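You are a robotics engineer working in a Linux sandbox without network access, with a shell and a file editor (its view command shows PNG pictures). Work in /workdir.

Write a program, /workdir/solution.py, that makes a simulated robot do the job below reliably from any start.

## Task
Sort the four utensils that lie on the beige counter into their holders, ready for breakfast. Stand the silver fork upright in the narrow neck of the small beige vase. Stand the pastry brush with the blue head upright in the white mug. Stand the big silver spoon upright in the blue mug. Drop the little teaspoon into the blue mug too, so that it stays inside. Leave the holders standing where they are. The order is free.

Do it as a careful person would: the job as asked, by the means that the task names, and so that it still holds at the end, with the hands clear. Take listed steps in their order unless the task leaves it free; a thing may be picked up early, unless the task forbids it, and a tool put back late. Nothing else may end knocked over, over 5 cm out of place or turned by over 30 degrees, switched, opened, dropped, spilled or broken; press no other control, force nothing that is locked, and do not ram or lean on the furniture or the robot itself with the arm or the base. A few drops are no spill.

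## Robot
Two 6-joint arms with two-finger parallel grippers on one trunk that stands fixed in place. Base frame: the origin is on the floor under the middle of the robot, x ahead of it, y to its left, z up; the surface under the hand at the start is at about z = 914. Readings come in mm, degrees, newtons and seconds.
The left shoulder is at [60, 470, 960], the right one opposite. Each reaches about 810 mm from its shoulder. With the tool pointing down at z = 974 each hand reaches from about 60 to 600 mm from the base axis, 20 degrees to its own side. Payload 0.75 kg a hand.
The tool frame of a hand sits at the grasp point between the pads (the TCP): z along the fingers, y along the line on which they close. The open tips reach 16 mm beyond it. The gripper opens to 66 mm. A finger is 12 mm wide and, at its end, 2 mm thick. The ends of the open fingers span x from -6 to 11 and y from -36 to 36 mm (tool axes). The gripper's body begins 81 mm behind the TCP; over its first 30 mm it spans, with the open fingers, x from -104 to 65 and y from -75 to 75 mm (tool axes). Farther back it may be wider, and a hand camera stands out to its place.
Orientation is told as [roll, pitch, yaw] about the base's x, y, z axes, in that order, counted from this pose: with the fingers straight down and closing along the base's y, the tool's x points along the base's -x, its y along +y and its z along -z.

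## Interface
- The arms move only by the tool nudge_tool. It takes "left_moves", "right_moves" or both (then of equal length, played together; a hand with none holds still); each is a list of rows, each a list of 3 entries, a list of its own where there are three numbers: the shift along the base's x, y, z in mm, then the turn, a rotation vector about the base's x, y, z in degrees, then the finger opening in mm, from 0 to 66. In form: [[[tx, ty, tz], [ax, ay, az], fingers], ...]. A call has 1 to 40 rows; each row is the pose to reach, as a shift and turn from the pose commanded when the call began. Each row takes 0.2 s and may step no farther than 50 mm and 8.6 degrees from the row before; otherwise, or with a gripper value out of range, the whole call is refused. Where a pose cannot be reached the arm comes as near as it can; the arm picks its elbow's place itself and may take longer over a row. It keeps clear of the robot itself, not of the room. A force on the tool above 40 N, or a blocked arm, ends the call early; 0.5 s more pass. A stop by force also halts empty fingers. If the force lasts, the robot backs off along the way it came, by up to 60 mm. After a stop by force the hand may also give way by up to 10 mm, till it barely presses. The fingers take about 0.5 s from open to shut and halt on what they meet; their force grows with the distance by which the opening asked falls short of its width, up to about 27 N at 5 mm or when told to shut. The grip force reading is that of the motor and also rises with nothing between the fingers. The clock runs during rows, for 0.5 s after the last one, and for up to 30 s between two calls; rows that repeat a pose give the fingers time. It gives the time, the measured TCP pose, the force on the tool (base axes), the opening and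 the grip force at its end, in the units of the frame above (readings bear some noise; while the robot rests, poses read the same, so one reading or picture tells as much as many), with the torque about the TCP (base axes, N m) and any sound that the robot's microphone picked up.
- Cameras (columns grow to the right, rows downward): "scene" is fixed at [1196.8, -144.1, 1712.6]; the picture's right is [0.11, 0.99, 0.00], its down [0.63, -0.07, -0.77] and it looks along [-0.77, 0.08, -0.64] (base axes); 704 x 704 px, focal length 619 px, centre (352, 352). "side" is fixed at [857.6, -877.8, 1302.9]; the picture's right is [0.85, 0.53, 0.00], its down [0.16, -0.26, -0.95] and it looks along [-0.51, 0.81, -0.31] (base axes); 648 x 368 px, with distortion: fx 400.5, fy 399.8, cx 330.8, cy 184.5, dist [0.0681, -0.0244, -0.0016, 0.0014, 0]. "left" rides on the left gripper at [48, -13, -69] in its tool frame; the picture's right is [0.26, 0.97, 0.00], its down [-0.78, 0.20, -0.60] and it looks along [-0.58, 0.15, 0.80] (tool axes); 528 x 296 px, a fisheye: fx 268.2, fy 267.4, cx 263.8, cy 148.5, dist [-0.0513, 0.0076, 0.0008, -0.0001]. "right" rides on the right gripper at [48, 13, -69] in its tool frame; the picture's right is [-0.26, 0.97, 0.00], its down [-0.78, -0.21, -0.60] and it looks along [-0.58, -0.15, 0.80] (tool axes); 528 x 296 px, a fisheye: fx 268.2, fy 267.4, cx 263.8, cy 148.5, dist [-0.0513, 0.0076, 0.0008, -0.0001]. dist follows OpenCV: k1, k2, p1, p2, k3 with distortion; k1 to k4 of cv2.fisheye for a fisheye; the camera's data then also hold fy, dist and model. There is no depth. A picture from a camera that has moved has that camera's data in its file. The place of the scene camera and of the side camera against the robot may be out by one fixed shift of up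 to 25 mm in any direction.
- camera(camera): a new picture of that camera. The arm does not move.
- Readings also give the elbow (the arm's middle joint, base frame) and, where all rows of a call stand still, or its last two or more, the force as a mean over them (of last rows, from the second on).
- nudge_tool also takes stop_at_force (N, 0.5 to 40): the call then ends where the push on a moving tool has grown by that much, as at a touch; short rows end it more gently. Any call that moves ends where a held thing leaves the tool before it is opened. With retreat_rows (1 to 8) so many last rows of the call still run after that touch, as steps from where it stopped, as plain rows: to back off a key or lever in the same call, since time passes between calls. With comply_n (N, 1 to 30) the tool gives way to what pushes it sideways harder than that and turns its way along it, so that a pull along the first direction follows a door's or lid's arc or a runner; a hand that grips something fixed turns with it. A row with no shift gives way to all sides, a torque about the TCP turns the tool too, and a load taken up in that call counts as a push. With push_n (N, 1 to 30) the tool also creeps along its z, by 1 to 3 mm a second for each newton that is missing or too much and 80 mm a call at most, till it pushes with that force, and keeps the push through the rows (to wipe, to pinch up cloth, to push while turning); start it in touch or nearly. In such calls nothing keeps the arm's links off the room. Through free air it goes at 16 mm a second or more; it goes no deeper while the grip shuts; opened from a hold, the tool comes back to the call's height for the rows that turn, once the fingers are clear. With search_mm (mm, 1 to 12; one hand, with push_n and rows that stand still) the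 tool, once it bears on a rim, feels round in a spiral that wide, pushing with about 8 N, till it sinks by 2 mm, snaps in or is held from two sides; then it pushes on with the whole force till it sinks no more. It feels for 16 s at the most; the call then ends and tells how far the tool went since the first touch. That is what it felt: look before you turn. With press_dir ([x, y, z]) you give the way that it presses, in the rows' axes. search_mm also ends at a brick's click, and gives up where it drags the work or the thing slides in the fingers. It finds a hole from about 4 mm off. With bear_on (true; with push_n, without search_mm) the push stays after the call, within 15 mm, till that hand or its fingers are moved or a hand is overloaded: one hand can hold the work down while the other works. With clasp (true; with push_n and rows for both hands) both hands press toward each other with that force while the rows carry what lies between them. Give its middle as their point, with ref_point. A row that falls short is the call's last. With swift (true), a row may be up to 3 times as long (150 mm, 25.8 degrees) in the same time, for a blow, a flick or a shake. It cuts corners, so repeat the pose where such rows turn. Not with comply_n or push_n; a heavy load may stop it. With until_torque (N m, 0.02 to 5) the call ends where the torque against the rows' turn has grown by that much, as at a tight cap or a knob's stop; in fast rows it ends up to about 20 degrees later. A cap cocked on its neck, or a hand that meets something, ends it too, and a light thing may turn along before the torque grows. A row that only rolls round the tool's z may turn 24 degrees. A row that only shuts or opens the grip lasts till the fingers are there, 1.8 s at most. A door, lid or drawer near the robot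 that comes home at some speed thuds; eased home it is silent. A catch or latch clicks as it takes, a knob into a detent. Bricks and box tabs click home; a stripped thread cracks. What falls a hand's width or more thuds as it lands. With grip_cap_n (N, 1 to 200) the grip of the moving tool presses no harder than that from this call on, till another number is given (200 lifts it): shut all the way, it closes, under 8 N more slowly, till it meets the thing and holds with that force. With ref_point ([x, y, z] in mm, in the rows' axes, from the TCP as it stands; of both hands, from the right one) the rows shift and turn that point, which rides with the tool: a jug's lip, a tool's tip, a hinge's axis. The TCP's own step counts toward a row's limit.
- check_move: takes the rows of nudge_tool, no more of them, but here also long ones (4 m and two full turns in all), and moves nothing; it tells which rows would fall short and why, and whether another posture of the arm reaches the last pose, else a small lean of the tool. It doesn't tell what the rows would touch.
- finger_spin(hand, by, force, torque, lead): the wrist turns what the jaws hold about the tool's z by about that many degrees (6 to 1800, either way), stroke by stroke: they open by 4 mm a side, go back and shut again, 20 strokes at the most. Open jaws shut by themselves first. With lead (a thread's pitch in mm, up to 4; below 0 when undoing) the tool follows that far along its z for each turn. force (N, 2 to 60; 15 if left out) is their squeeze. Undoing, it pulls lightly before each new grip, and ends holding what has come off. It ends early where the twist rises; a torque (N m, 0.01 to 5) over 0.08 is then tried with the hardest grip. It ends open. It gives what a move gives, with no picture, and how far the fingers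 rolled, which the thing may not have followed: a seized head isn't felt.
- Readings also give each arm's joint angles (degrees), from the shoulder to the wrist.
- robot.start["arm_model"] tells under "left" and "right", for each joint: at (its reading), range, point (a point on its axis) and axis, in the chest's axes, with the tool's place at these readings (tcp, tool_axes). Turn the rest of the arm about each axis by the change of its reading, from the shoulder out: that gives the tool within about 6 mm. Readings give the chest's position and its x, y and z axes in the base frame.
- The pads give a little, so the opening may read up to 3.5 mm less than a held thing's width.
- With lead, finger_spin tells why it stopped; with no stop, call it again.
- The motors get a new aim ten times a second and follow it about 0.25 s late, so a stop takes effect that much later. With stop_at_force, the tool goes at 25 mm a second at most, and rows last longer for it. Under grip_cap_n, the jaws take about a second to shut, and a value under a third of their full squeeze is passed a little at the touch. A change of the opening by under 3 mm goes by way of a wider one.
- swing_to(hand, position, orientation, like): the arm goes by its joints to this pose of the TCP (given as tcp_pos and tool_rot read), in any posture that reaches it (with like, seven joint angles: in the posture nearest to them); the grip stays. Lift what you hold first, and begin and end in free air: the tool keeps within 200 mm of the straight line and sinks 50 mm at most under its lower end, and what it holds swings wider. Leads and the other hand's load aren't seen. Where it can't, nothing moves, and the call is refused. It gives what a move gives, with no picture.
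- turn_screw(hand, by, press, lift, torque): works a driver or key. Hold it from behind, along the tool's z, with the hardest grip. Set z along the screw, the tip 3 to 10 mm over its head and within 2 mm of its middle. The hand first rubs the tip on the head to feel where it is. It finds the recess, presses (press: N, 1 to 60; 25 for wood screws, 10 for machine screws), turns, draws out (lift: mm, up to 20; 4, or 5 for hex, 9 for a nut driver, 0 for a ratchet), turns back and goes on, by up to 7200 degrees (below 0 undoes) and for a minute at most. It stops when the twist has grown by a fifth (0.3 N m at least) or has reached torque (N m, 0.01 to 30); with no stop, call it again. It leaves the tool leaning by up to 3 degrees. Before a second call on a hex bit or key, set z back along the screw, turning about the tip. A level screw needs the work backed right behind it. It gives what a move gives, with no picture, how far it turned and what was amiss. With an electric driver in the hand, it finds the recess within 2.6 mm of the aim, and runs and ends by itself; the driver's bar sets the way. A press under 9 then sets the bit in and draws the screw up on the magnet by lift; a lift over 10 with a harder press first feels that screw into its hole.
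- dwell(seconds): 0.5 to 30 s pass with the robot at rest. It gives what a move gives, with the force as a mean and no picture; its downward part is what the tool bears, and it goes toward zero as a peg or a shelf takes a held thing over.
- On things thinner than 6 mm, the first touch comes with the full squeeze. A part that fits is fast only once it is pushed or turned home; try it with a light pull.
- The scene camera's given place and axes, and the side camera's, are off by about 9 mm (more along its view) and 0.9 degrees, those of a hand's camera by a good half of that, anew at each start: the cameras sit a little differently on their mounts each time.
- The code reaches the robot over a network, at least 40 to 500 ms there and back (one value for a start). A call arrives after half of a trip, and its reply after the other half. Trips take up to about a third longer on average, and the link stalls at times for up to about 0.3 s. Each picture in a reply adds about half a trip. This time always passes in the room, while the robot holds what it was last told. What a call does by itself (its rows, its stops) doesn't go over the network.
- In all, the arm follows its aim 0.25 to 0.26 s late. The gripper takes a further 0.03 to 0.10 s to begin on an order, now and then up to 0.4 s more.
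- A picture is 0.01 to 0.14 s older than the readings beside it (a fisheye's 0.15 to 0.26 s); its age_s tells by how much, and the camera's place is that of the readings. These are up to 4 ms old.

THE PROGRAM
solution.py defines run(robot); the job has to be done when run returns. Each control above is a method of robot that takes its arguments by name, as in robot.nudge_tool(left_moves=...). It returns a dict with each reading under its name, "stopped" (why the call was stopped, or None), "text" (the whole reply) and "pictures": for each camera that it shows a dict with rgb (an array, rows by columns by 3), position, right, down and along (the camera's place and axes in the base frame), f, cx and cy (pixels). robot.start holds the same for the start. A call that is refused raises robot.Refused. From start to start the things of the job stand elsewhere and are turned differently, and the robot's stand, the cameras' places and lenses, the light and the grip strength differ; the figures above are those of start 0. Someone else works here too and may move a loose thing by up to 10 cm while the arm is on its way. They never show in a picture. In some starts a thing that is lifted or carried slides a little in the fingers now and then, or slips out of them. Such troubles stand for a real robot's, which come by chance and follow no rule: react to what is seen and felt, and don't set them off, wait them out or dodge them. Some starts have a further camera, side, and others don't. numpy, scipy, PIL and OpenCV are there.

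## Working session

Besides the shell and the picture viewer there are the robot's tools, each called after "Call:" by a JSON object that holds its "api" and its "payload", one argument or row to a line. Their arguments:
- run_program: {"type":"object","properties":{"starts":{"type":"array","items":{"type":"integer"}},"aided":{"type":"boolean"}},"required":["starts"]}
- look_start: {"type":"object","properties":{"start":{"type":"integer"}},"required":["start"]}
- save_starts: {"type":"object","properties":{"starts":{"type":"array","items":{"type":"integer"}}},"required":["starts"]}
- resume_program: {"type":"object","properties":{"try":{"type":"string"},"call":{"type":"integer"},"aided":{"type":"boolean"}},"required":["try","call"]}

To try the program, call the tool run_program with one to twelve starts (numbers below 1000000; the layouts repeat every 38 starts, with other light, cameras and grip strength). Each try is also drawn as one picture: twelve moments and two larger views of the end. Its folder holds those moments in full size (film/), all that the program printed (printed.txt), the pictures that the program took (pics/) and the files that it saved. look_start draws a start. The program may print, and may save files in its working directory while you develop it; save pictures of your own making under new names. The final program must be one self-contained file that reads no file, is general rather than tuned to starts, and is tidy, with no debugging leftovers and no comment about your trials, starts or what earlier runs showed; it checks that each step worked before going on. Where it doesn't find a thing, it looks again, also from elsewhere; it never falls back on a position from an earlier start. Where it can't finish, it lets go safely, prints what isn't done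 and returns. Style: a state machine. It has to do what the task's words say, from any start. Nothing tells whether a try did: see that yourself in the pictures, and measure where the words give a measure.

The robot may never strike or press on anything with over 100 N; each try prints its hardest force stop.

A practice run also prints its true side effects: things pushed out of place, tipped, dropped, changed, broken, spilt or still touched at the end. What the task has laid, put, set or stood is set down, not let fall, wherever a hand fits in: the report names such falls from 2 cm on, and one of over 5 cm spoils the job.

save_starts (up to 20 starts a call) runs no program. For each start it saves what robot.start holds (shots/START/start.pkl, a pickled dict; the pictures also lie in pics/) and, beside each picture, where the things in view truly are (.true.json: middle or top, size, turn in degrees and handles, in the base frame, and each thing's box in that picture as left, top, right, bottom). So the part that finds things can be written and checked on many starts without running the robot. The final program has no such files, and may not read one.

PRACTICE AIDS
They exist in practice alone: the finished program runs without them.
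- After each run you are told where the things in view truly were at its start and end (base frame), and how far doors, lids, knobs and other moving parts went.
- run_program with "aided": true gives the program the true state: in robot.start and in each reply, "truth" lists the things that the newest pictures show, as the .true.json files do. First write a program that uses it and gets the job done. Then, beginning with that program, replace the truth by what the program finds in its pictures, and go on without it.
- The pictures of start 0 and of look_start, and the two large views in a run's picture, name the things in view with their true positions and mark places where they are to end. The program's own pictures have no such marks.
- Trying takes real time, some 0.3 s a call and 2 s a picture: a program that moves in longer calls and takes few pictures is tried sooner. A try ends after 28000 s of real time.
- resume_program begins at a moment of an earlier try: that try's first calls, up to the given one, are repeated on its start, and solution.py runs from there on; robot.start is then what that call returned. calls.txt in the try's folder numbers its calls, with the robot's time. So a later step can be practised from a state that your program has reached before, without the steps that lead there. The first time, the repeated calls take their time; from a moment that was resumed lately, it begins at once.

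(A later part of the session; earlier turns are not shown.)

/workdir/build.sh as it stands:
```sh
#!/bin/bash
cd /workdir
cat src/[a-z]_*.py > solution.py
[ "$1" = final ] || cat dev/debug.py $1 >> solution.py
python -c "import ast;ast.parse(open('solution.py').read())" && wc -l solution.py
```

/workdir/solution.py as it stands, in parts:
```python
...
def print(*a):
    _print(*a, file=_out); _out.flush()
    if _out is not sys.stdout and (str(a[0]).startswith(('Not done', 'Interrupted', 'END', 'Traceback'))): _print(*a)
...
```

Call:
{"api": "run_program", "payload": {
  "starts": [3,299,356,24,7,19],
  "aided": true
}}

```text
start 3: the program ran to its end; ended at 558 s after 303 calls; force stops 0; side effects: none; picture: runs/039_start3/film.png
truly, at the start (base frame, mm): spoon middle [583.0, 214.0, 923.0], turned 101.0 degrees; mug middle [407.0, 141.0, 961.0], turned 122.0 degrees; fork middle [430.0, -285.0, 925.0], turned -179.0 degrees; small vase middle [580.0, 58.0, 959.0], turned -95.0 degrees; pastry brush middle [513.0, -177.0, 920.0], turned -156.0 degrees; mug middle [438.0, -20.0, 961.0], turned -18.0 degrees; teaspoon middle [337.0, 328.0, 921.0], turned -28.0 degrees
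truly, at the end (base frame, mm): spoon middle [387.0, 124.0, 1014.0], turned 16.0 degrees; mug middle [407.0, 141.0, 961.0], turned 122.0 degrees; fork middle [573.0, 41.0, 1008.0], turned -112.0 degrees; small vase middle [580.0, 58.0, 959.0], turned -95.0 degrees; pastry brush middle [412.0, 18.0, 1023.0], turned 105.0 degrees; mug middle [438.0, -20.0, 961.0], turned -18.0 degrees; teaspoon middle [423.0, 102.0, 986.0], turned 80.0 degrees; cutlery drawer middle [486.0, 472.0, 751.0], slid to 0.0 (shut 0.0, open 380.0)
truly, parts that move: dial turns from 0 (shut) to 355 (open) degrees: 0 at the start, 0 to 0 on the way, 0 at the end; utensil drawer slides from 0 (shut) to 380 (open) mm: 0 at the start, 0 to 0 on the way, 0 at the end; cutlery drawer slides from 0 (shut) to 380 (open) mm: 0 at the start, 0 to 0 on the way, 0 at the end; towel drawer slides from 0 (shut) to 380 (open) mm: 0 at the start, 0 to 0 on the way, 0 at the end
Interrupted in grasp: stopped in row 1 (right hand): the force on the tool changed by as much as was asked; the commanded pose now lies on the row's line, as far along as the tool got
Interrupted in lower: stopped in row 2 (right hand): the force on the tool changed by as much as was asked; the commanded pose now lies on the row's line, as far along as the tool got
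Interrupted in grasp: stopped in row 1 (right hand): the force on the tool changed by as much as was asked; the commanded pose now lies on the row's line, as far along as the tool got
Interrupted in grasp: stopped in row 1 (right hand): the force on the tool changed by as much as was asked; the commanded pose now lies on the row's line, as far along as the tool got
Interrupted in grasp: stopped in row 1 (left hand): the force on the tool changed by as much as was asked; the commanded pose now lies on the row's line, as far along as the tool got
Interrupted in lower: stopped in row 2 (left hand): the force on the tool changed by as much as was asked; the commanded pose now lies on the row's line, as far along as the tool got
Interrupted in grasp: stopped in row 1 (left hand): the force on the tool changed by as much as was asked; the commanded pose now lies on the row's line, as far along as the tool got
Interrupted in grasp: stopped in row 4 (left hand): the force on the tool changed by as much as was asked; the commanded pose now lies on the row's line, as far along as the tool got
END real=1188 cpu=77 mem=402

start 299: the program ran to its end; ended at 538 s after 288 calls; force stops 0; side effects: none; picture: runs/039_start299/film.png
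truly, at the start (base frame, mm): spoon middle [460.0, 221.0, 923.0], turned -1.0 degrees; mug middle [419.0, 54.0, 961.0], turned -15.0 degrees; fork middle [422.0, -300.0, 925.0], turned -174.0 degrees; small vase middle [639.0, 64.0, 959.0], turned 18.0 degrees; pastry brush middle [450.0, -194.0, 920.0], turned 0.0 degrees; mug middle [394.0, -77.0, 961.0], turned 27.0 degrees; teaspoon middle [532.0, 330.0, 921.0], turned -39.0 degrees
truly, at the end (base frame, mm): spoon middle [414.0, 87.0, 1013.0], turned -112.0 degrees; mug middle [419.0, 54.0, 961.0], turned -15.0 degrees; fork middle [626.0, 50.0, 1009.0], turned -139.0 degrees; small vase middle [639.0, 64.0, 959.0], turned 18.0 degrees; pastry brush middle [387.0, -117.0, 1023.0], turned -79.0 degrees; mug middle [394.0, -77.0, 961.0], turned 27.0 degrees; teaspoon middle [378.0, 43.0, 989.0], turned 13.0 degrees; cutlery drawer middle [486.0, 522.0, 751.0], slid to 0.0 (shut 0.0, open 380.0); towel drawer middle [486.0, -493.0, 751.0], slid to 0.0 (shut 0.0, open 380.0)
truly, parts that move: dial turns from 0 (shut) to 355 (open) degrees: 0 at the start, 0 to 0 on the way, 0 at the end; utensil drawer slides from 0 (shut) to 380 (open) mm: 0 at the start, 0 to 0 on the way, 0 at the end; cutlery drawer slides from 0 (shut) to 380 (open) mm: 0 at the start, 0 to 0 on the way, 0 at the end; towel drawer slides from 0 (shut) to 380 (open) mm: 0 at the start, 0 to 0 on the way, 0 at the end
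Interrupted in grasp: stopped in row 3 (right hand): the force on the tool changed by as much as was asked; the commanded pose now lies on the row's line, as far along as the tool got
Interrupted in grasp: stopped in row 2 (right hand): the force on the tool changed by as much as was asked; the commanded pose now lies on the row's line, as far along as the tool got
Interrupted in grasp: stopped in row 1 (right hand): the force on the tool changed by as much as was asked; the commanded pose now lies on the row's line, as far along as the tool got
Interrupted in grasp: stopped in row 1 (right hand): the force on the tool changed by as much as was asked; the commanded pose now lies on the row's line, as far along as the tool got
Interrupted in grasp: stopped in row 3 (left hand): the force on the tool changed by as much as was asked; the commanded pose now lies on the row's line, as far along as the tool got
Interrupted in grasp: stopped in row 2 (left hand): the force on the tool changed by as much as was asked; the commanded pose now lies on the row's line, as far along as the tool got
Interrupted in lower: stopped in row 2 (left hand): the force on the tool changed by as much as was asked; the commanded pose now lies on the row's line, as far along as the tool got
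END real=1017 cpu=71 mem=400

start 356: the program ran to its end; ended at 582 s after 315 calls; force stops 0; side effects: none; picture: runs/039_start356/film.png
truly, at the start (base frame, mm): spoon middle [466.0, 139.0, 923.0], turned 179.0 degrees; mug middle [408.0, 37.0, 961.0], turned 136.0 degrees; fork middle [404.0, -304.0, 925.0], turned -48.0 degrees; small vase middle [577.0, 14.0, 959.0], turned -114.0 degrees; pastry brush middle [418.0, -170.0, 920.0], turned 0.0 degrees; mug middle [441.0, -92.0, 961.0], turned 7.0 degrees; teaspoon middle [490.0, 226.0, 921.0], turned 176.0 degrees
truly, at the end (base frame, mm): spoon middle [394.0, 13.0, 1014.0], turned 18.0 degrees; mug middle [408.0, 37.0, 961.0], turned 136.0 degrees; fork middle [569.0, -3.0, 1008.0], turned -115.0 degrees; small vase middle [577.0, 14.0, 959.0], turned -114.0 degrees; pastry brush middle [394.0, -78.0, 1023.0], turned 159.0 degrees; mug middle [441.0, -92.0, 961.0], turned 7.0 degrees; teaspoon middle [435.0, 48.0, 987.0], turned -112.0 degrees
truly, parts that move: dial turns from 0 (shut) to 355 (open) degrees: 0 at the start, 0 to 0 on the way, 0 at the end; utensil drawer slides from 0 (shut) to 380 (open) mm: 0 at the start, 0 to 0 on the way, 0 at the end; cutlery drawer slides from 0 (shut) to 380 (open) mm: 0 at the start, 0 to 0 on the way, 0 at the end; towel drawer slides from 0 (shut) to 380 (open) mm: 0 at the start, 0 to 0 on the way, 0 at the end
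Interrupted in lower: stopped in row 2 (right hand): the force on the tool changed by as much as was asked; the commanded pose now lies on the row's line, as far along as the tool got
Interrupted in lower: stopped in row 2 (right hand): the force on the tool changed by as much as was asked; the commanded pose now lies on the row's line, as far along as the tool got
Interrupted in grasp: stopped in row 2 (right hand): the force on the tool changed by as much as was asked; the commanded pose now lies on the row's line, as far along as the tool got
Interrupted in grasp: stopped in row 1 (right hand): the force on the tool changed by as much as was asked; the commanded pose now lies on the row's line, as far along as the tool got
Interrupted in grasp: stopped in row 1 (left hand): the force on the tool changed by as much as was asked; the commanded pose now lies on the row's line, as far along as the tool got
Interrupted in recover: stopped in row 2 (left hand): the force on the tool changed by as much as was asked; the commanded pose now lies on the row's line, as far along as the tool got
Interrupted in grasp: stopped in row 1 (left hand): the force on the tool changed by as much as was asked; the commanded pose now lies on the row's line, as far along as the tool got
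Interrupted in grasp: stopped in row 1 (left hand): the force on the tool changed by as much as was asked; the commanded pose now lies on the row's line, as far along as the tool got
END real=1153 cpu=80 mem=413

start 24: the program ran to its end; ended at 593 s after 319 calls; force stops 0; side effects: none; picture: runs/039_start24/film.png
truly, at the start (base frame, mm): spoon middle [642.0, 69.0, 923.0], turned 173.0 degrees; mug middle [459.0, 29.0, 961.0], turned 129.0 degrees; fork middle [623.0, -398.0, 925.0], turned -125.0 degrees; small vase middle [670.0, -139.0, 959.0], turned 123.0 degrees; pastry brush middle [511.0, -261.0, 920.0], turned -5.0 degrees; mug middle [405.0, -159.0, 961.0], turned -154.0 degrees; teaspoon middle [605.0, 185.0, 921.0], turned 137.0 degrees
truly, at the end (base frame, mm): spoon middle [498.0, 26.0, 1014.0], turned -162.0 degrees; mug middle [459.0, 29.0, 961.0], turned 129.0 degrees; fork middle [650.0, -139.0, 1012.0], turned -180.0 degrees; small vase middle [670.0, -139.0, 959.0], turned 123.0 degrees; pastry brush middle [390.0, -139.0, 1023.0], turned 166.0 degrees; mug middle [405.0, -159.0, 961.0], turned -154.0 degrees; teaspoon middle [444.0, 8.0, 988.0], turned 29.0 degrees
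truly, parts that move: utensil drawer slides from 0 (shut) to 380 (open) mm: 0 at the start, 0 to 0 on the way, 0 at the end; dial turns from 0 (shut) to 355 (open) degrees: 0 at the start, 0 to 0 on the way, 0 at the end; cutlery drawer slides from 0 (shut) to 380 (open) mm: 0 at the start, 0 to 0 on the way, 0 at the end
Interrupted in grasp: stopped in row 3 (right hand): the force on the tool changed by as much as was asked; the commanded pose now lies on the row's line, as far along as the tool got
Interrupted in grasp: stopped in row 3 (right hand): the force on the tool changed by as much as was asked; the commanded pose now lies on the row's line, as far along as the tool got
Interrupted in grasp: stopped in row 1 (right hand): the force on the tool changed by as much as was asked; the commanded pose now lies on the row's line, as far along as the tool got
Interrupted in lower: stopped in row 1 (right hand): the force on the tool changed by as much as was asked; the commanded pose now lies on the row's line, as far along as the tool got
Interrupted in grasp: stopped in row 3 (left hand): the force on the tool changed by as much as was asked; the commanded pose now lies on the row's line, as far along as the tool got
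Interrupted in recover: stopped in row 2 (left hand): the force on the tool changed by as much as was asked; the commanded pose now lies on the row's line, as far along as the tool got
Interrupted in grasp: stopped in row 2 (left hand): the force on the tool changed by as much as was asked; the commanded pose now lies on the row's line, as far along as the tool got
Interrupted in grasp: stopped in row 1 (left hand): the force on the tool changed by as much as was asked; the commanded pose now lies on the row's line, as far along as the tool got
END real=1244 cpu=81 mem=398

start 7: the program ran to its end; ended at 564 s after 299 calls; force stops 0; side effects: none; picture: runs/039_start7/film.png
truly, at the start (base frame, mm): spoon middle [550.0, 225.0, 923.0], turned -12.0 degrees; mug middle [354.0, 120.0, 961.0], turned -79.0 degrees; fork middle [568.0, -263.0, 925.0], turned 119.0 degrees; small vase middle [670.0, 125.0, 959.0], turned -18.0 degrees; pastry brush middle [470.0, -66.0, 920.0], turned 90.0 degrees; mug middle [342.0, -28.0, 961.0], turned 164.0 degrees; teaspoon middle [399.0, 316.0, 921.0], turned -77.0 degrees; towel drawer middle [486.0, -493.0, 751.0], slid to 0.0 (shut 0.0, open 380.0)
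truly, at the end (base frame, mm): spoon middle [345.0, 166.0, 1013.0], turned -81.0 degrees; mug middle [355.0, 118.0, 961.0], turned -78.0 degrees; fork middle [684.0, 112.0, 1009.0], turned -60.0 degrees; small vase middle [670.0, 125.0, 959.0], turned -18.0 degrees; pastry brush middle [369.0, -1.0, 1023.0], turned 74.0 degrees; mug middle [342.0, -28.0, 961.0], turned 164.0 degrees; teaspoon middle [360.0, 109.0, 990.0], turned 82.0 degrees; cutlery drawer middle [486.0, 522.0, 751.0], slid to 0.0 (shut 0.0, open 380.0); towel drawer middle [486.0, -493.0, 751.0], slid to 0.0 (shut 0.0, open 380.0)
truly, parts that move: towel drawer slides from 0 (shut) to 380 (open) mm: 0 at the start, 0 to 0 on the way, 0 at the end; dial turns from 0 (shut) to 355 (open) degrees: 0 at the start, 0 to 0 on the way, 0 at the end; utensil drawer slides from 0 (shut) to 380 (open) mm: 0 at the start, 0 to 0 on the way, 0 at the end; cutlery drawer slides from 0 (shut) to 380 (open) mm: 0 at the start, 0 to 0 on the way, 0 at the end
Interrupted in grasp: stopped in row 1 (right hand): the force on the tool changed by as much as was asked; the commanded pose now lies on the row's line, as far along as the tool got
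Interrupted in grasp: stopped in row 1 (right hand): the force on the tool changed by as much as was asked; the commanded pose now lies on the row's line, as far along as the tool got
Interrupted in hand_over: a pose is out of reach
Interrupted in lower: stopped in row 2 (left hand): the force on the tool changed by as much as was asked; the commanded pose now lies on the row's line, as far along as the tool got
Interrupted in aim: stopped in row 2 (left hand): the force on the tool changed by as much as was asked; the commanded pose now lies on the row's line, as far along as the tool got
Interrupted in aim: stopped in row 1 (left hand): the force on the tool changed by as much as was asked; the commanded pose now lies on the row's line, as far along as the tool got
Interrupted in grasp: stopped in row 2 (left hand): the force on the tool changed by as much as was asked; the commanded pose now lies on the row's line, as far along as the tool got
Interrupted in lower: stopped in row 8 (left hand): the force on the tool changed by as much as was asked; the commanded pose now lies on the row's line, as far along as the tool got
END real=1183 cpu=68 mem=385

start 19: the program ran to its end; ended at 491 s after 255 calls; force stops 0; side effects: none; picture: runs/039_start19/film.png
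truly, at the start (base frame, mm): spoon middle [496.0, 261.0, 923.0], turned 0.0 degrees; mug middle [513.0, 26.0, 961.0], turned -25.0 degrees; fork middle [453.0, -400.0, 925.0], turned -73.0 degrees; small vase middle [645.0, -69.0, 959.0], turned -123.0 degrees; pastry brush middle [372.0, -196.0, 920.0], turned -172.0 degrees; mug middle [361.0, -86.0, 961.0], turned -15.0 degrees; teaspoon middle [321.0, 285.0, 921.0], turned 102.0 degrees
truly, at the end (base frame, mm): spoon middle [494.0, 64.0, 1013.0], turned -80.0 degrees; mug middle [513.0, 26.0, 961.0], turned -25.0 degrees; fork middle [626.0, -73.0, 1008.0], turned -173.0 degrees; small vase middle [645.0, -69.0, 959.0], turned -123.0 degrees; pastry brush middle [338.0, -50.0, 1024.0], turned 101.0 degrees; mug middle [361.0, -86.0, 961.0], turned -15.0 degrees; teaspoon middle [514.0, 13.0, 988.0], turned 148.0 degrees
truly, parts that move: dial turns from 0 (shut) to 355 (open) degrees: 0 at the start, 0 to 0 on the way, 0 at the end; utensil drawer slides from 0 (shut) to 380 (open) mm: 0 at the start, 0 to 0 on the way, 0 at the end; cutlery drawer slides from 0 (shut) to 380 (open) mm: 0 at the start, 0 to 0 on the way, 0 at the end
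Interrupted in grasp: stopped in row 2 (right hand): the force on the tool changed by as much as was asked; the commanded pose now lies on the row's line, as far along as the tool got
Interrupted in grasp: stopped in row 1 (right hand): the force on the tool changed by as much as was asked; the commanded pose now lies on the row's line, as far along as the tool got
Interrupted in grasp: stopped in row 1 (right hand): the force on the tool changed by as much as was asked; the commanded pose now lies on the row's line, as far along as the tool got
Interrupted in aim: stopped in row 2 (right hand): the force on the tool changed by as much as was asked; the commanded pose now lies on the row's line, as far along as the tool got
Interrupted in grasp: stopped in row 1 (left hand): the force on the tool changed by as much as was asked; the commanded pose now lies on the row's line, as far along as the tool got
Interrupted in grasp: stopped in row 1 (left hand): the force on the tool changed by as much as was asked; the commanded pose now lies on the row's line, as far along as the tool got
Interrupted in grasp: stopped in row 3 (left hand): the force on the tool changed by as much as was asked; the commanded pose now lies on the row's line, as far along as the tool got
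END real=990 cpu=88 mem=395
```

```bash
cd /workdir; ./build.sh final; awk 'length>120' solution.py; grep -n -i -E "truth|pickle|open\(|debug|trial|TODO" solution.py; cp solution.py tmp/final_040.py; rm -rf tmp/src_040; cp -r src tmp/src_040; python - <<'E'
import ast,re
s=open('solution.py').read(); t=ast.parse(s)
names=[n.name for n in ast.walk(t) if isinstance(n,(ast.FunctionDef,ast.ClassDef))]+[x.id for n in t.body if isinstance(n,ast.Assign) for tg in n.targets for x in ast.walk(tg) if isinstance(x,ast.Name)]
print('unused', [n for n in names if len(re.findall(r'\b'+n+r'\b',s))<2])
E
```

```text
2074 solution.py
650:                trials = values + scale * steps
651:                scores = self.scores(pose_of(trials), slack) - 0.01 * norm((trials - start) / spans) ** 2
652:                values = trials[scores.argmax()]
656:    def search(self, pose_of, trials, spans, expected, doubt=np.inf):
657:        """Refines what is expected and the most promising of many trials; those must be clearly better to win."""
661:        found, scores = [self.climb(pose_of, expected, spans)], self.scores(pose_of(trials), 2.5) - surprise(trials)
663:            start = trials[scores.argmax()]
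665:            scores[abs((trials - start) / spans).max(1) < 1.6] = -np.inf
862:    trials = choices((-3, 0, 3), (0,), (0,), np.arange(-24, 25, 6), np.arange(-6, 7, 3), np.arange(-44, 45, 2)).T
863:    found = evidence.search(pose_of, trials, [3.0, 2.0, 8.0, 5.0, 3.0, 2.0], np.zeros(6), [5, 4, 20, 10, 5, 15])
880:    trials = choices(np.arange(0, 360, 6), np.arange(2, most, 2), np.arange(0, 360, 45)).T
881:    return evidence.search(lambda trial: leaning(name, place, np.moveaxis(trial, -1, 0)),
882:                           trials, [6.0, 2.0, 25.0], stance[:3])
unused ['__matmul__', '__getitem__']
```

Call:
{"api": "run_program", "payload": {
  "starts": [404,442,497,501,505,509,513,517,520,523,527,531]
}}

```text
start 404: the program ran to its end; ended at 487 s after 221 calls; force stops 0; side effects: none; picture: runs/040_start404/film.png
truly, at the start (base frame, mm): spoon middle [642.0, 69.0, 923.0], turned 173.0 degrees; mug middle [459.0, 29.0, 961.0], turned 129.0 degrees; fork middle [623.0, -398.0, 925.0], turned -125.0 degrees; small vase middle [670.0, -139.0, 959.0], turned 123.0 degrees; pastry brush middle [511.0, -261.0, 920.0], turned -5.0 degrees; mug middle [405.0, -159.0, 961.0], turned -154.0 degrees; teaspoon middle [605.0, 185.0, 921.0], turned 137.0 degrees
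truly, at the end (base frame, mm): spoon middle [497.0, 28.0, 1013.0], turned -171.0 degrees; mug middle [459.0, 29.0, 961.0], turned 129.0 degrees; fork middle [651.0, -137.0, 1013.0], turned -179.0 degrees; small vase middle [670.0, -139.0, 959.0], turned 123.0 degrees; pastry brush middle [390.0, -138.0, 1023.0], turned 160.0 degrees; mug middle [405.0, -159.0, 961.0], turned -154.0 degrees; teaspoon middle [442.0, 4.0, 989.0], turned 17.0 degrees
truly, parts that move: utensil drawer slides from 0 (shut) to 380 (open) mm: 0 at the start, 0 to 0 on the way, 0 at the end; dial turns from 0 (shut) to 355 (open) degrees: 0 at the start, 0 to 0 on the way, 0 at the end; cutlery drawer slides from 0 (shut) to 380 (open) mm: 0 at the start, 0 to 0 on the way, 0 at the end

start 442: the program ran to its end; ended at 467 s after 236 calls; force stops 1, the hardest at 40 N; side effects: none; picture: runs/040_start442/film.png
truly, at the start (base frame, mm): spoon middle [642.0, 69.0, 923.0], turned 173.0 degrees; mug middle [459.0, 29.0, 961.0], turned 129.0 degrees; fork middle [623.0, -398.0, 925.0], turned -125.0 degrees; small vase middle [670.0, -139.0, 959.0], turned 123.0 degrees; pastry brush middle [511.0, -261.0, 920.0], turned -5.0 degrees; mug middle [405.0, -159.0, 961.0], turned -154.0 degrees; teaspoon middle [605.0, 185.0, 921.0], turned 137.0 degrees
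truly, at the end (base frame, mm): spoon middle [498.0, 28.0, 1013.0], turned -166.0 degrees; mug middle [459.0, 29.0, 961.0], turned 129.0 degrees; fork middle [651.0, -139.0, 1008.0], turned 178.0 degrees; small vase middle [670.0, -139.0, 959.0], turned 123.0 degrees; pastry brush middle [390.0, -139.0, 1024.0], turned 159.0 degrees; mug middle [405.0, -159.0, 961.0], turned -154.0 degrees; teaspoon middle [443.0, 6.0, 989.0], turned 20.0 degrees
truly, parts that move: dial turns from 0 (shut) to 355 (open) degrees: 0 at the start, 0 to 0 on the way, 0 at the end
Interrupted in hand_over: stopped in row 4 (left hand): the force on the tool passed its limit at 40 N (the readings are from after the stop); the commanded pose is now the measured one
Interrupted in hand_over: a pose is out of reach

start 497: the program ran to its end; ended at 418 s after 198 calls; force stops 0; side effects: none; picture: runs/040_start497/film.png
truly, at the start (base frame, mm): spoon middle [583.0, 214.0, 923.0], turned 101.0 degrees; mug middle [407.0, 141.0, 961.0], turned 122.0 degrees; fork middle [430.0, -285.0, 925.0], turned -179.0 degrees; small vase middle [580.0, 58.0, 959.0], turned -95.0 degrees; pastry brush middle [513.0, -177.0, 920.0], turned -156.0 degrees; mug middle [438.0, -20.0, 961.0], turned -18.0 degrees; teaspoon middle [337.0, 328.0, 921.0], turned -28.0 degrees
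truly, at the end (base frame, mm): spoon middle [387.0, 126.0, 1014.0], turned 6.0 degrees; mug middle [407.0, 141.0, 961.0], turned 122.0 degrees; fork middle [574.0, 40.0, 1008.0], turned -115.0 degrees; small vase middle [580.0, 58.0, 959.0], turned -95.0 degrees; pastry brush middle [413.0, 18.0, 1023.0], turned 101.0 degrees; mug middle [438.0, -20.0, 961.0], turned -18.0 degrees; teaspoon middle [423.0, 102.0, 986.0], turned 78.0 degrees; cutlery drawer middle [486.0, 472.0, 751.0], slid to 0.0 (shut 0.0, open 380.0)
truly, parts that move: dial turns from 0 (shut) to 355 (open) degrees: 0 at the start, 0 to 0 on the way, 0 at the end; utensil drawer slides from 0 (shut) to 380 (open) mm: 0 at the start, 0 to 0 on the way, 0 at the end; cutlery drawer slides from 0 (shut) to 380 (open) mm: 0 at the start, 0 to 0 on the way, 0 at the end

start 501: the program ran to its end; ended at 408 s after 218 calls; force stops 0; side effects: none; picture: runs/040_start501/film.png
truly, at the start (base frame, mm): spoon middle [550.0, 225.0, 923.0], turned -12.0 degrees; mug middle [354.0, 120.0, 961.0], turned -79.0 degrees; fork middle [568.0, -263.0, 925.0], turned 119.0 degrees; small vase middle [670.0, 125.0, 959.0], turned -18.0 degrees; pastry brush middle [470.0, -66.0, 920.0], turned 90.0 degrees; mug middle [342.0, -28.0, 961.0], turned 164.0 degrees; teaspoon middle [399.0, 316.0, 921.0], turned -77.0 degrees; towel drawer middle [486.0, -493.0, 751.0], slid to 0.0 (shut 0.0, open 380.0)
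truly, at the end (base frame, mm): spoon middle [351.0, 168.0, 1013.0], turned -88.0 degrees; mug middle [354.0, 120.0, 961.0], turned -79.0 degrees; fork middle [658.0, 135.0, 1010.0], turned 143.0 degrees; small vase middle [670.0, 125.0, 959.0], turned -18.0 degrees; pastry brush middle [373.0, -3.0, 1023.0], turned 69.0 degrees; mug middle [342.0, -28.0, 961.0], turned 164.0 degrees; teaspoon middle [375.0, 127.0, 987.0], turned 180.0 degrees; towel drawer middle [486.0, -493.0, 751.0], slid to 0.0 (shut 0.0, open 380.0); cutlery drawer middle [486.0, 522.0, 751.0], slid to 0.0 (shut 0.0, open 380.0)
truly, parts that move: towel drawer slides from 0 (shut) to 380 (open) mm: 0 at the start, 0 to 0 on the way, 0 at the end; dial turns from 0 (shut) to 355 (open) degrees: 0 at the start, 0 to 0 on the way, 0 at the end; utensil drawer slides from 0 (shut) to 380 (open) mm: 0 at the start, 0 to 0 on the way, 0 at the end; cutlery drawer slides from 0 (shut) to 380 (open) mm: 0 at the start, 0 to 0 on the way, 0 at the end

start 505: the program ran to its end; ended at 587 s after 280 calls; force stops 1, the hardest at 40 N; side effects: none; picture: runs/040_start505/film.png
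truly, at the start (base frame, mm): spoon middle [500.0, 264.0, 923.0], turned 0.0 degrees; mug middle [469.0, 184.0, 961.0], turned 2.0 degrees; fork middle [527.0, -242.0, 925.0], turned -69.0 degrees; small vase middle [685.0, 151.0, 959.0], turned -172.0 degrees; pastry brush middle [513.0, -84.0, 920.0], turned -3.0 degrees; mug middle [379.0, 21.0, 961.0], turned -73.0 degrees; teaspoon middle [418.0, 389.0, 921.0], turned -28.0 degrees
truly, at the end (base frame, mm): spoon middle [469.0, 158.0, 1014.0], turned 125.0 degrees; mug middle [469.0, 183.0, 961.0], turned 2.0 degrees; fork middle [702.0, 150.0, 1016.0], turned 11.0 degrees; small vase middle [685.0, 151.0, 959.0], turned -172.0 degrees; pastry brush middle [407.0, 39.0, 1023.0], turned 0.0 degrees; mug middle [379.0, 21.0, 961.0], turned -73.0 degrees; teaspoon middle [435.0, 205.0, 988.0], turned -56.0 degrees
truly, parts that move: dial turns from 0 (shut) to 355 (open) degrees: 0 at the start, 0 to 0 on the way, 0 at the end; utensil drawer slides from 0 (shut) to 380 (open) mm: 0 at the start, 0 to 0 on the way, 0 at the end; cutlery drawer slides from 0 (shut) to 380 (open) mm: 0 at the start, 0 to 0 on the way, 0 at the end
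Interrupted in grasp: stopped in row 1 (left hand): the force on the tool passed its limit at 40 N (the readings are from after the stop); the commanded pose is now the measured one
Interrupted in carry: stopped in row 5 (left hand): the held thing left the tool; the commanded pose is now the measured one

start 509: the program ran to its end; ended at 379 s after 175 calls; force stops 0; side effects: none; picture: runs/040_start509/film.png
truly, at the start (base frame, mm): spoon middle [543.0, 187.0, 923.0], turned 162.0 degrees; mug middle [366.0, 130.0, 961.0], turned 69.0 degrees; fork middle [576.0, -278.0, 925.0], turned -107.0 degrees; small vase middle [555.0, 27.0, 959.0], turned -37.0 degrees; pastry brush middle [413.0, -224.0, 920.0], turned 14.0 degrees; mug middle [410.0, -87.0, 961.0], turned 172.0 degrees; teaspoon middle [463.0, 351.0, 921.0], turned -55.0 degrees
truly, at the end (base frame, mm): spoon middle [333.0, 119.0, 1013.0], turned -15.0 degrees; mug middle [368.0, 129.0, 961.0], turned 70.0 degrees; fork middle [536.0, 30.0, 1008.0], turned 174.0 degrees; small vase middle [555.0, 27.0, 959.0], turned -37.0 degrees; pastry brush middle [436.0, -121.0, 1023.0], turned -77.0 degrees; mug middle [410.0, -87.0, 961.0], turned 173.0 degrees; teaspoon middle [389.0, 105.0, 990.0], turned -171.0 degrees
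truly, parts that move: dial turns from 0 (shut) to 355 (open) degrees: 0 at the start, 0 to 0 on the way, 0 at the end; utensil drawer slides from 0 (shut) to 380 (open) mm: 0 at the start, 0 to 0 on the way, 0 at the end; cutlery drawer slides from 0 (shut) to 380 (open) mm: 0 at the start, 0 to 0 on the way, 0 at the end

start 513: the program ran to its end; ended at 402 s after 179 calls; force stops 0; side effects: none; picture: runs/040_start513/film.png
truly, at the start (base frame, mm): spoon middle [496.0, 261.0, 923.0], turned 1.0 degrees; mug middle [513.0, 26.0, 961.0], turned -25.0 degrees; fork middle [453.0, -400.0, 925.0], turned -72.0 degrees; small vase middle [645.0, -69.0, 959.0], turned -123.0 degrees; pastry brush middle [372.0, -196.0, 920.0], turned -172.0 degrees; mug middle [361.0, -86.0, 961.0], turned -15.0 degrees; teaspoon middle [321.0, 285.0, 921.0], turned 102.0 degrees
truly, at the end (base frame, mm): spoon middle [498.0, 64.0, 1014.0], turned -95.0 degrees; mug middle [513.0, 26.0, 961.0], turned -25.0 degrees; fork middle [636.0, -87.0, 1012.0], turned -119.0 degrees; small vase middle [645.0, -69.0, 959.0], turned -123.0 degrees; pastry brush middle [345.0, -115.0, 1023.0], turned -87.0 degrees; mug middle [361.0, -86.0, 961.0], turned -15.0 degrees; teaspoon middle [520.0, 23.0, 987.0], turned -176.0 degrees
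truly, parts that move: dial turns from 0 (shut) to 355 (open) degrees: 0 at the start, 0 to 0 on the way, 0 at the end; utensil drawer slides from 0 (shut) to 380 (open) mm: 0 at the start, 0 to 0 on the way, 0 at the end; cutlery drawer slides from 0 (shut) to 380 (open) mm: 0 at the start, 0 to 0 on the way, 0 at the end

start 517: the program ran to its end; ended at 491 s after 235 calls; force stops 0; side effects: none; picture: runs/040_start517/film.png
truly, at the start (base frame, mm): spoon middle [450.0, 204.0, 923.0], turned 0.0 degrees; mug middle [330.0, 93.0, 961.0], turned -170.0 degrees; fork middle [381.0, -288.0, 925.0], turned 40.0 degrees; small vase middle [485.0, 114.0, 959.0], turned -128.0 degrees; pastry brush middle [474.0, -140.0, 920.0], turned -5.0 degrees; mug middle [420.0, -34.0, 961.0], turned -38.0 degrees; teaspoon middle [465.0, 316.0, 921.0], turned 158.0 degrees
truly, at the end (base frame, mm): spoon middle [354.0, 125.0, 1013.0], turned -99.0 degrees; mug middle [331.0, 92.0, 961.0], turned -170.0 degrees; fork middle [488.0, 95.0, 1008.0], turned -86.0 degrees; small vase middle [485.0, 114.0, 959.0], turned -128.0 degrees; pastry brush middle [373.0, -24.0, 1023.0], turned -168.0 degrees; mug middle [420.0, -34.0, 961.0], turned -38.0 degrees; teaspoon middle [376.0, 88.0, 988.0], turned -160.0 degrees; cutlery drawer middle [486.0, 472.0, 751.0], slid to 0.0 (shut 0.0, open 380.0)
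truly, parts that move: dial turns from 0 (shut) to 355 (open) degrees: 0 at the start, 0 to 0 on the way, 0 at the end; utensil drawer slides from 0 (shut) to 380 (open) mm: 0 at the start, 0 to 0 on the way, 0 at the end; cutlery drawer slides from 0 (shut) to 380 (open) mm: 0 at the start, 0 to 0 on the way, 0 at the end

start 520: the program ran to its end; ended at 548 s after 245 calls; force stops 0; side effects: none; picture: runs/040_start520/film.png
truly, at the start (base frame, mm): spoon middle [565.0, 67.0, 923.0], turned -167.0 degrees; mug middle [659.0, -51.0, 961.0], turned 88.0 degrees; fork middle [644.0, -454.0, 925.0], turned 75.0 degrees; small vase middle [678.0, -172.0, 959.0], turned -100.0 degrees; pastry brush middle [700.0, -293.0, 920.0], turned -5.0 degrees; mug middle [514.0, -159.0, 961.0], turned 109.0 degrees; teaspoon middle [529.0, 261.0, 921.0], turned -86.0 degrees
truly, at the end (base frame, mm): spoon middle [645.0, -97.0, 1014.0], turned 72.0 degrees; mug middle [659.0, -51.0, 961.0], turned 88.0 degrees; fork middle [677.0, -191.0, 1008.0], turned -97.0 degrees; small vase middle [678.0, -172.0, 959.0], turned -100.0 degrees; pastry brush middle [489.0, -164.0, 1023.0], turned 161.0 degrees; mug middle [514.0, -159.0, 961.0], turned 109.0 degrees; teaspoon middle [651.0, -42.0, 988.0], turned -71.0 degrees
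truly, parts that move: dial turns from 0 (shut) to 355 (open) degrees: 0 at the start, 0 to 0 on the way, 0 at the end

start 523: the program ran to its end; ended at 368 s after 200 calls; force stops 0; side effects: none; picture: runs/040_start523/film.png
truly, at the start (base frame, mm): spoon middle [438.0, 171.0, 923.0], turned 0.0 degrees; mug middle [412.0, 98.0, 961.0], turned 180.0 degrees; fork middle [523.0, -253.0, 925.0], turned -26.0 degrees; small vase middle [549.0, 87.0, 959.0], turned 19.0 degrees; pastry brush middle [410.0, -140.0, 920.0], turned 173.0 degrees; mug middle [375.0, -10.0, 961.0], turned -161.0 degrees; teaspoon middle [482.0, 263.0, 921.0], turned 151.0 degrees
truly, at the end (base frame, mm): spoon middle [428.0, 128.0, 1013.0], turned -81.0 degrees; mug middle [412.0, 98.0, 961.0], turned 180.0 degrees; fork middle [545.0, 69.0, 1008.0], turned -106.0 degrees; small vase middle [549.0, 87.0, 959.0], turned 19.0 degrees; pastry brush middle [407.0, -34.0, 1022.0], turned -63.0 degrees; mug middle [375.0, -10.0, 961.0], turned -161.0 degrees; teaspoon middle [452.0, 88.0, 986.0], turned -165.0 degrees
truly, parts that move: dial turns from 0 (shut) to 355 (open) degrees: 0 at the start, 0 to 0 on the way, 0 at the end; utensil drawer slides from 0 (shut) to 380 (open) mm: 0 at the start, 0 to 0 on the way, 0 at the end; cutlery drawer slides from 0 (shut) to 380 (open) mm: 0 at the start, 0 to 0 on the way, 0 at the end

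start 527: the program ran to its end; ended at 535 s after 274 calls; force stops 0; side effects: none; picture: runs/040_start527/film.png
truly, at the start (base frame, mm): spoon middle [460.0, 221.0, 923.0], turned -1.0 degrees; mug middle [419.0, 54.0, 961.0], turned -15.0 degrees; fork middle [422.0, -300.0, 925.0], turned -174.0 degrees; small vase middle [639.0, 64.0, 959.0], turned 18.0 degrees; pastry brush middle [450.0, -194.0, 920.0], turned 0.0 degrees; mug middle [394.0, -77.0, 961.0], turned 27.0 degrees; teaspoon middle [532.0, 330.0, 921.0], turned -39.0 degrees; towel drawer middle [486.0, -493.0, 751.0], slid to 0.0 (shut 0.0, open 380.0)
truly, at the end (base frame, mm): spoon middle [410.0, 88.0, 1013.0], turned -101.0 degrees; mug middle [419.0, 54.0, 961.0], turned -15.0 degrees; fork middle [625.0, 51.0, 1008.0], turned -145.0 degrees; small vase middle [639.0, 64.0, 959.0], turned 18.0 degrees; pastry brush middle [391.0, -117.0, 1021.0], turned -65.0 degrees; mug middle [393.0, -77.0, 961.0], turned 27.0 degrees; teaspoon middle [376.0, 49.0, 988.0], turned 23.0 degrees; cutlery drawer middle [486.0, 522.0, 751.0], slid to 0.0 (shut 0.0, open 380.0); towel drawer middle [486.0, -493.0, 751.0], slid to 0.0 (shut 0.0, open 380.0)
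truly, parts that move: towel drawer slides from 0 (shut) to 380 (open) mm: 0 at the start, 0 to 0 on the way, 0 at the end; dial turns from 0 (shut) to 355 (open) degrees: 0 at the start, 0 to 0 on the way, 0 at the end; utensil drawer slides from 0 (shut) to 380 (open) mm: 0 at the start, 0 to 0 on the way, 0 at the end; cutlery drawer slides from 0 (shut) to 380 (open) mm: 0 at the start, 0 to 0 on the way, 0 at the end
Interrupted in grasp: stopped in row 7 (right hand): the held thing left the tool; the commanded pose is now the measured one

start 531: the program ran to its end; ended at 514 s after 216 calls; force stops 0; side effects: none; picture: runs/040_start531/film.png
truly, at the start (base frame, mm): spoon middle [541.0, 67.0, 923.0], turned 111.0 degrees; mug middle [331.0, -49.0, 961.0], turned 172.0 degrees; fork middle [437.0, -454.0, 925.0], turned -41.0 degrees; small vase middle [659.0, -116.0, 959.0], turned -179.0 degrees; pastry brush middle [502.0, -264.0, 920.0], turned -16.0 degrees; mug middle [470.0, -123.0, 961.0], turned 66.0 degrees; teaspoon middle [335.0, 235.0, 921.0], turned -168.0 degrees
truly, at the end (base frame, mm): spoon middle [345.0, -22.0, 1013.0], turned -75.0 degrees; mug middle [331.0, -49.0, 961.0], turned 172.0 degrees; fork middle [650.0, -133.0, 1012.0], turned -124.0 degrees; small vase middle [659.0, -116.0, 959.0], turned -179.0 degrees; pastry brush middle [471.0, -171.0, 1023.0], turned -79.0 degrees; mug middle [470.0, -123.0, 961.0], turned 66.0 degrees; teaspoon middle [371.0, -64.0, 987.0], turned -179.0 degrees; cutlery drawer middle [486.0, 472.0, 751.0], slid to 0.0 (shut 0.0, open 380.0); towel drawer middle [486.0, -543.0, 751.0], slid to 0.0 (shut 0.0, open 380.0)
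truly, parts that move: dial turns from 0 (shut) to 355 (open) degrees: 0 at the start, 0 to 0 on the way, 0 at the end; cutlery drawer slides from 0 (shut) to 380 (open) mm: 0 at the start, 0 to 0 on the way, 0 at the end; utensil drawer slides from 0 (shut) to 380 (open) mm: 0 at the start, 0 to 0 on the way, 0 at the end; towel drawer slides from 0 (shut) to 380 (open) mm: 0 at the start, 0 to 0 on the way, 0 at the end
```

```bash
cd /workdir; cat tmp/ends.py; python tmp/ends.py 040
```

```text
import sys,glob,cv2,numpy as np
ims=[]
for d in sorted(glob.glob(f'/workdir/runs/{sys.argv[1]}_start*')):
    f=sorted(glob.glob(d+'/film/*.png'))[-1]
    im=cv2.imread(f); h,w=im.shape[:2]
    im=cv2.resize(im[int(.2*h):int(.75*h),int(.2*w):int(.85*w)],(420,355),interpolation=cv2.INTER_CUBIC)
    cv2.putText(im,d.split('start')[-1],(4,20),0,0.7,(0,255,255),2)
    ims.append(im)
while len(ims)%4: ims.append(np.zeros_like(ims[0]))
cv2.imwrite('/workdir/tmp/m.png',np.vstack([np.hstack(ims[i:i+4]) for i in range(0,len(ims),4)]))
```

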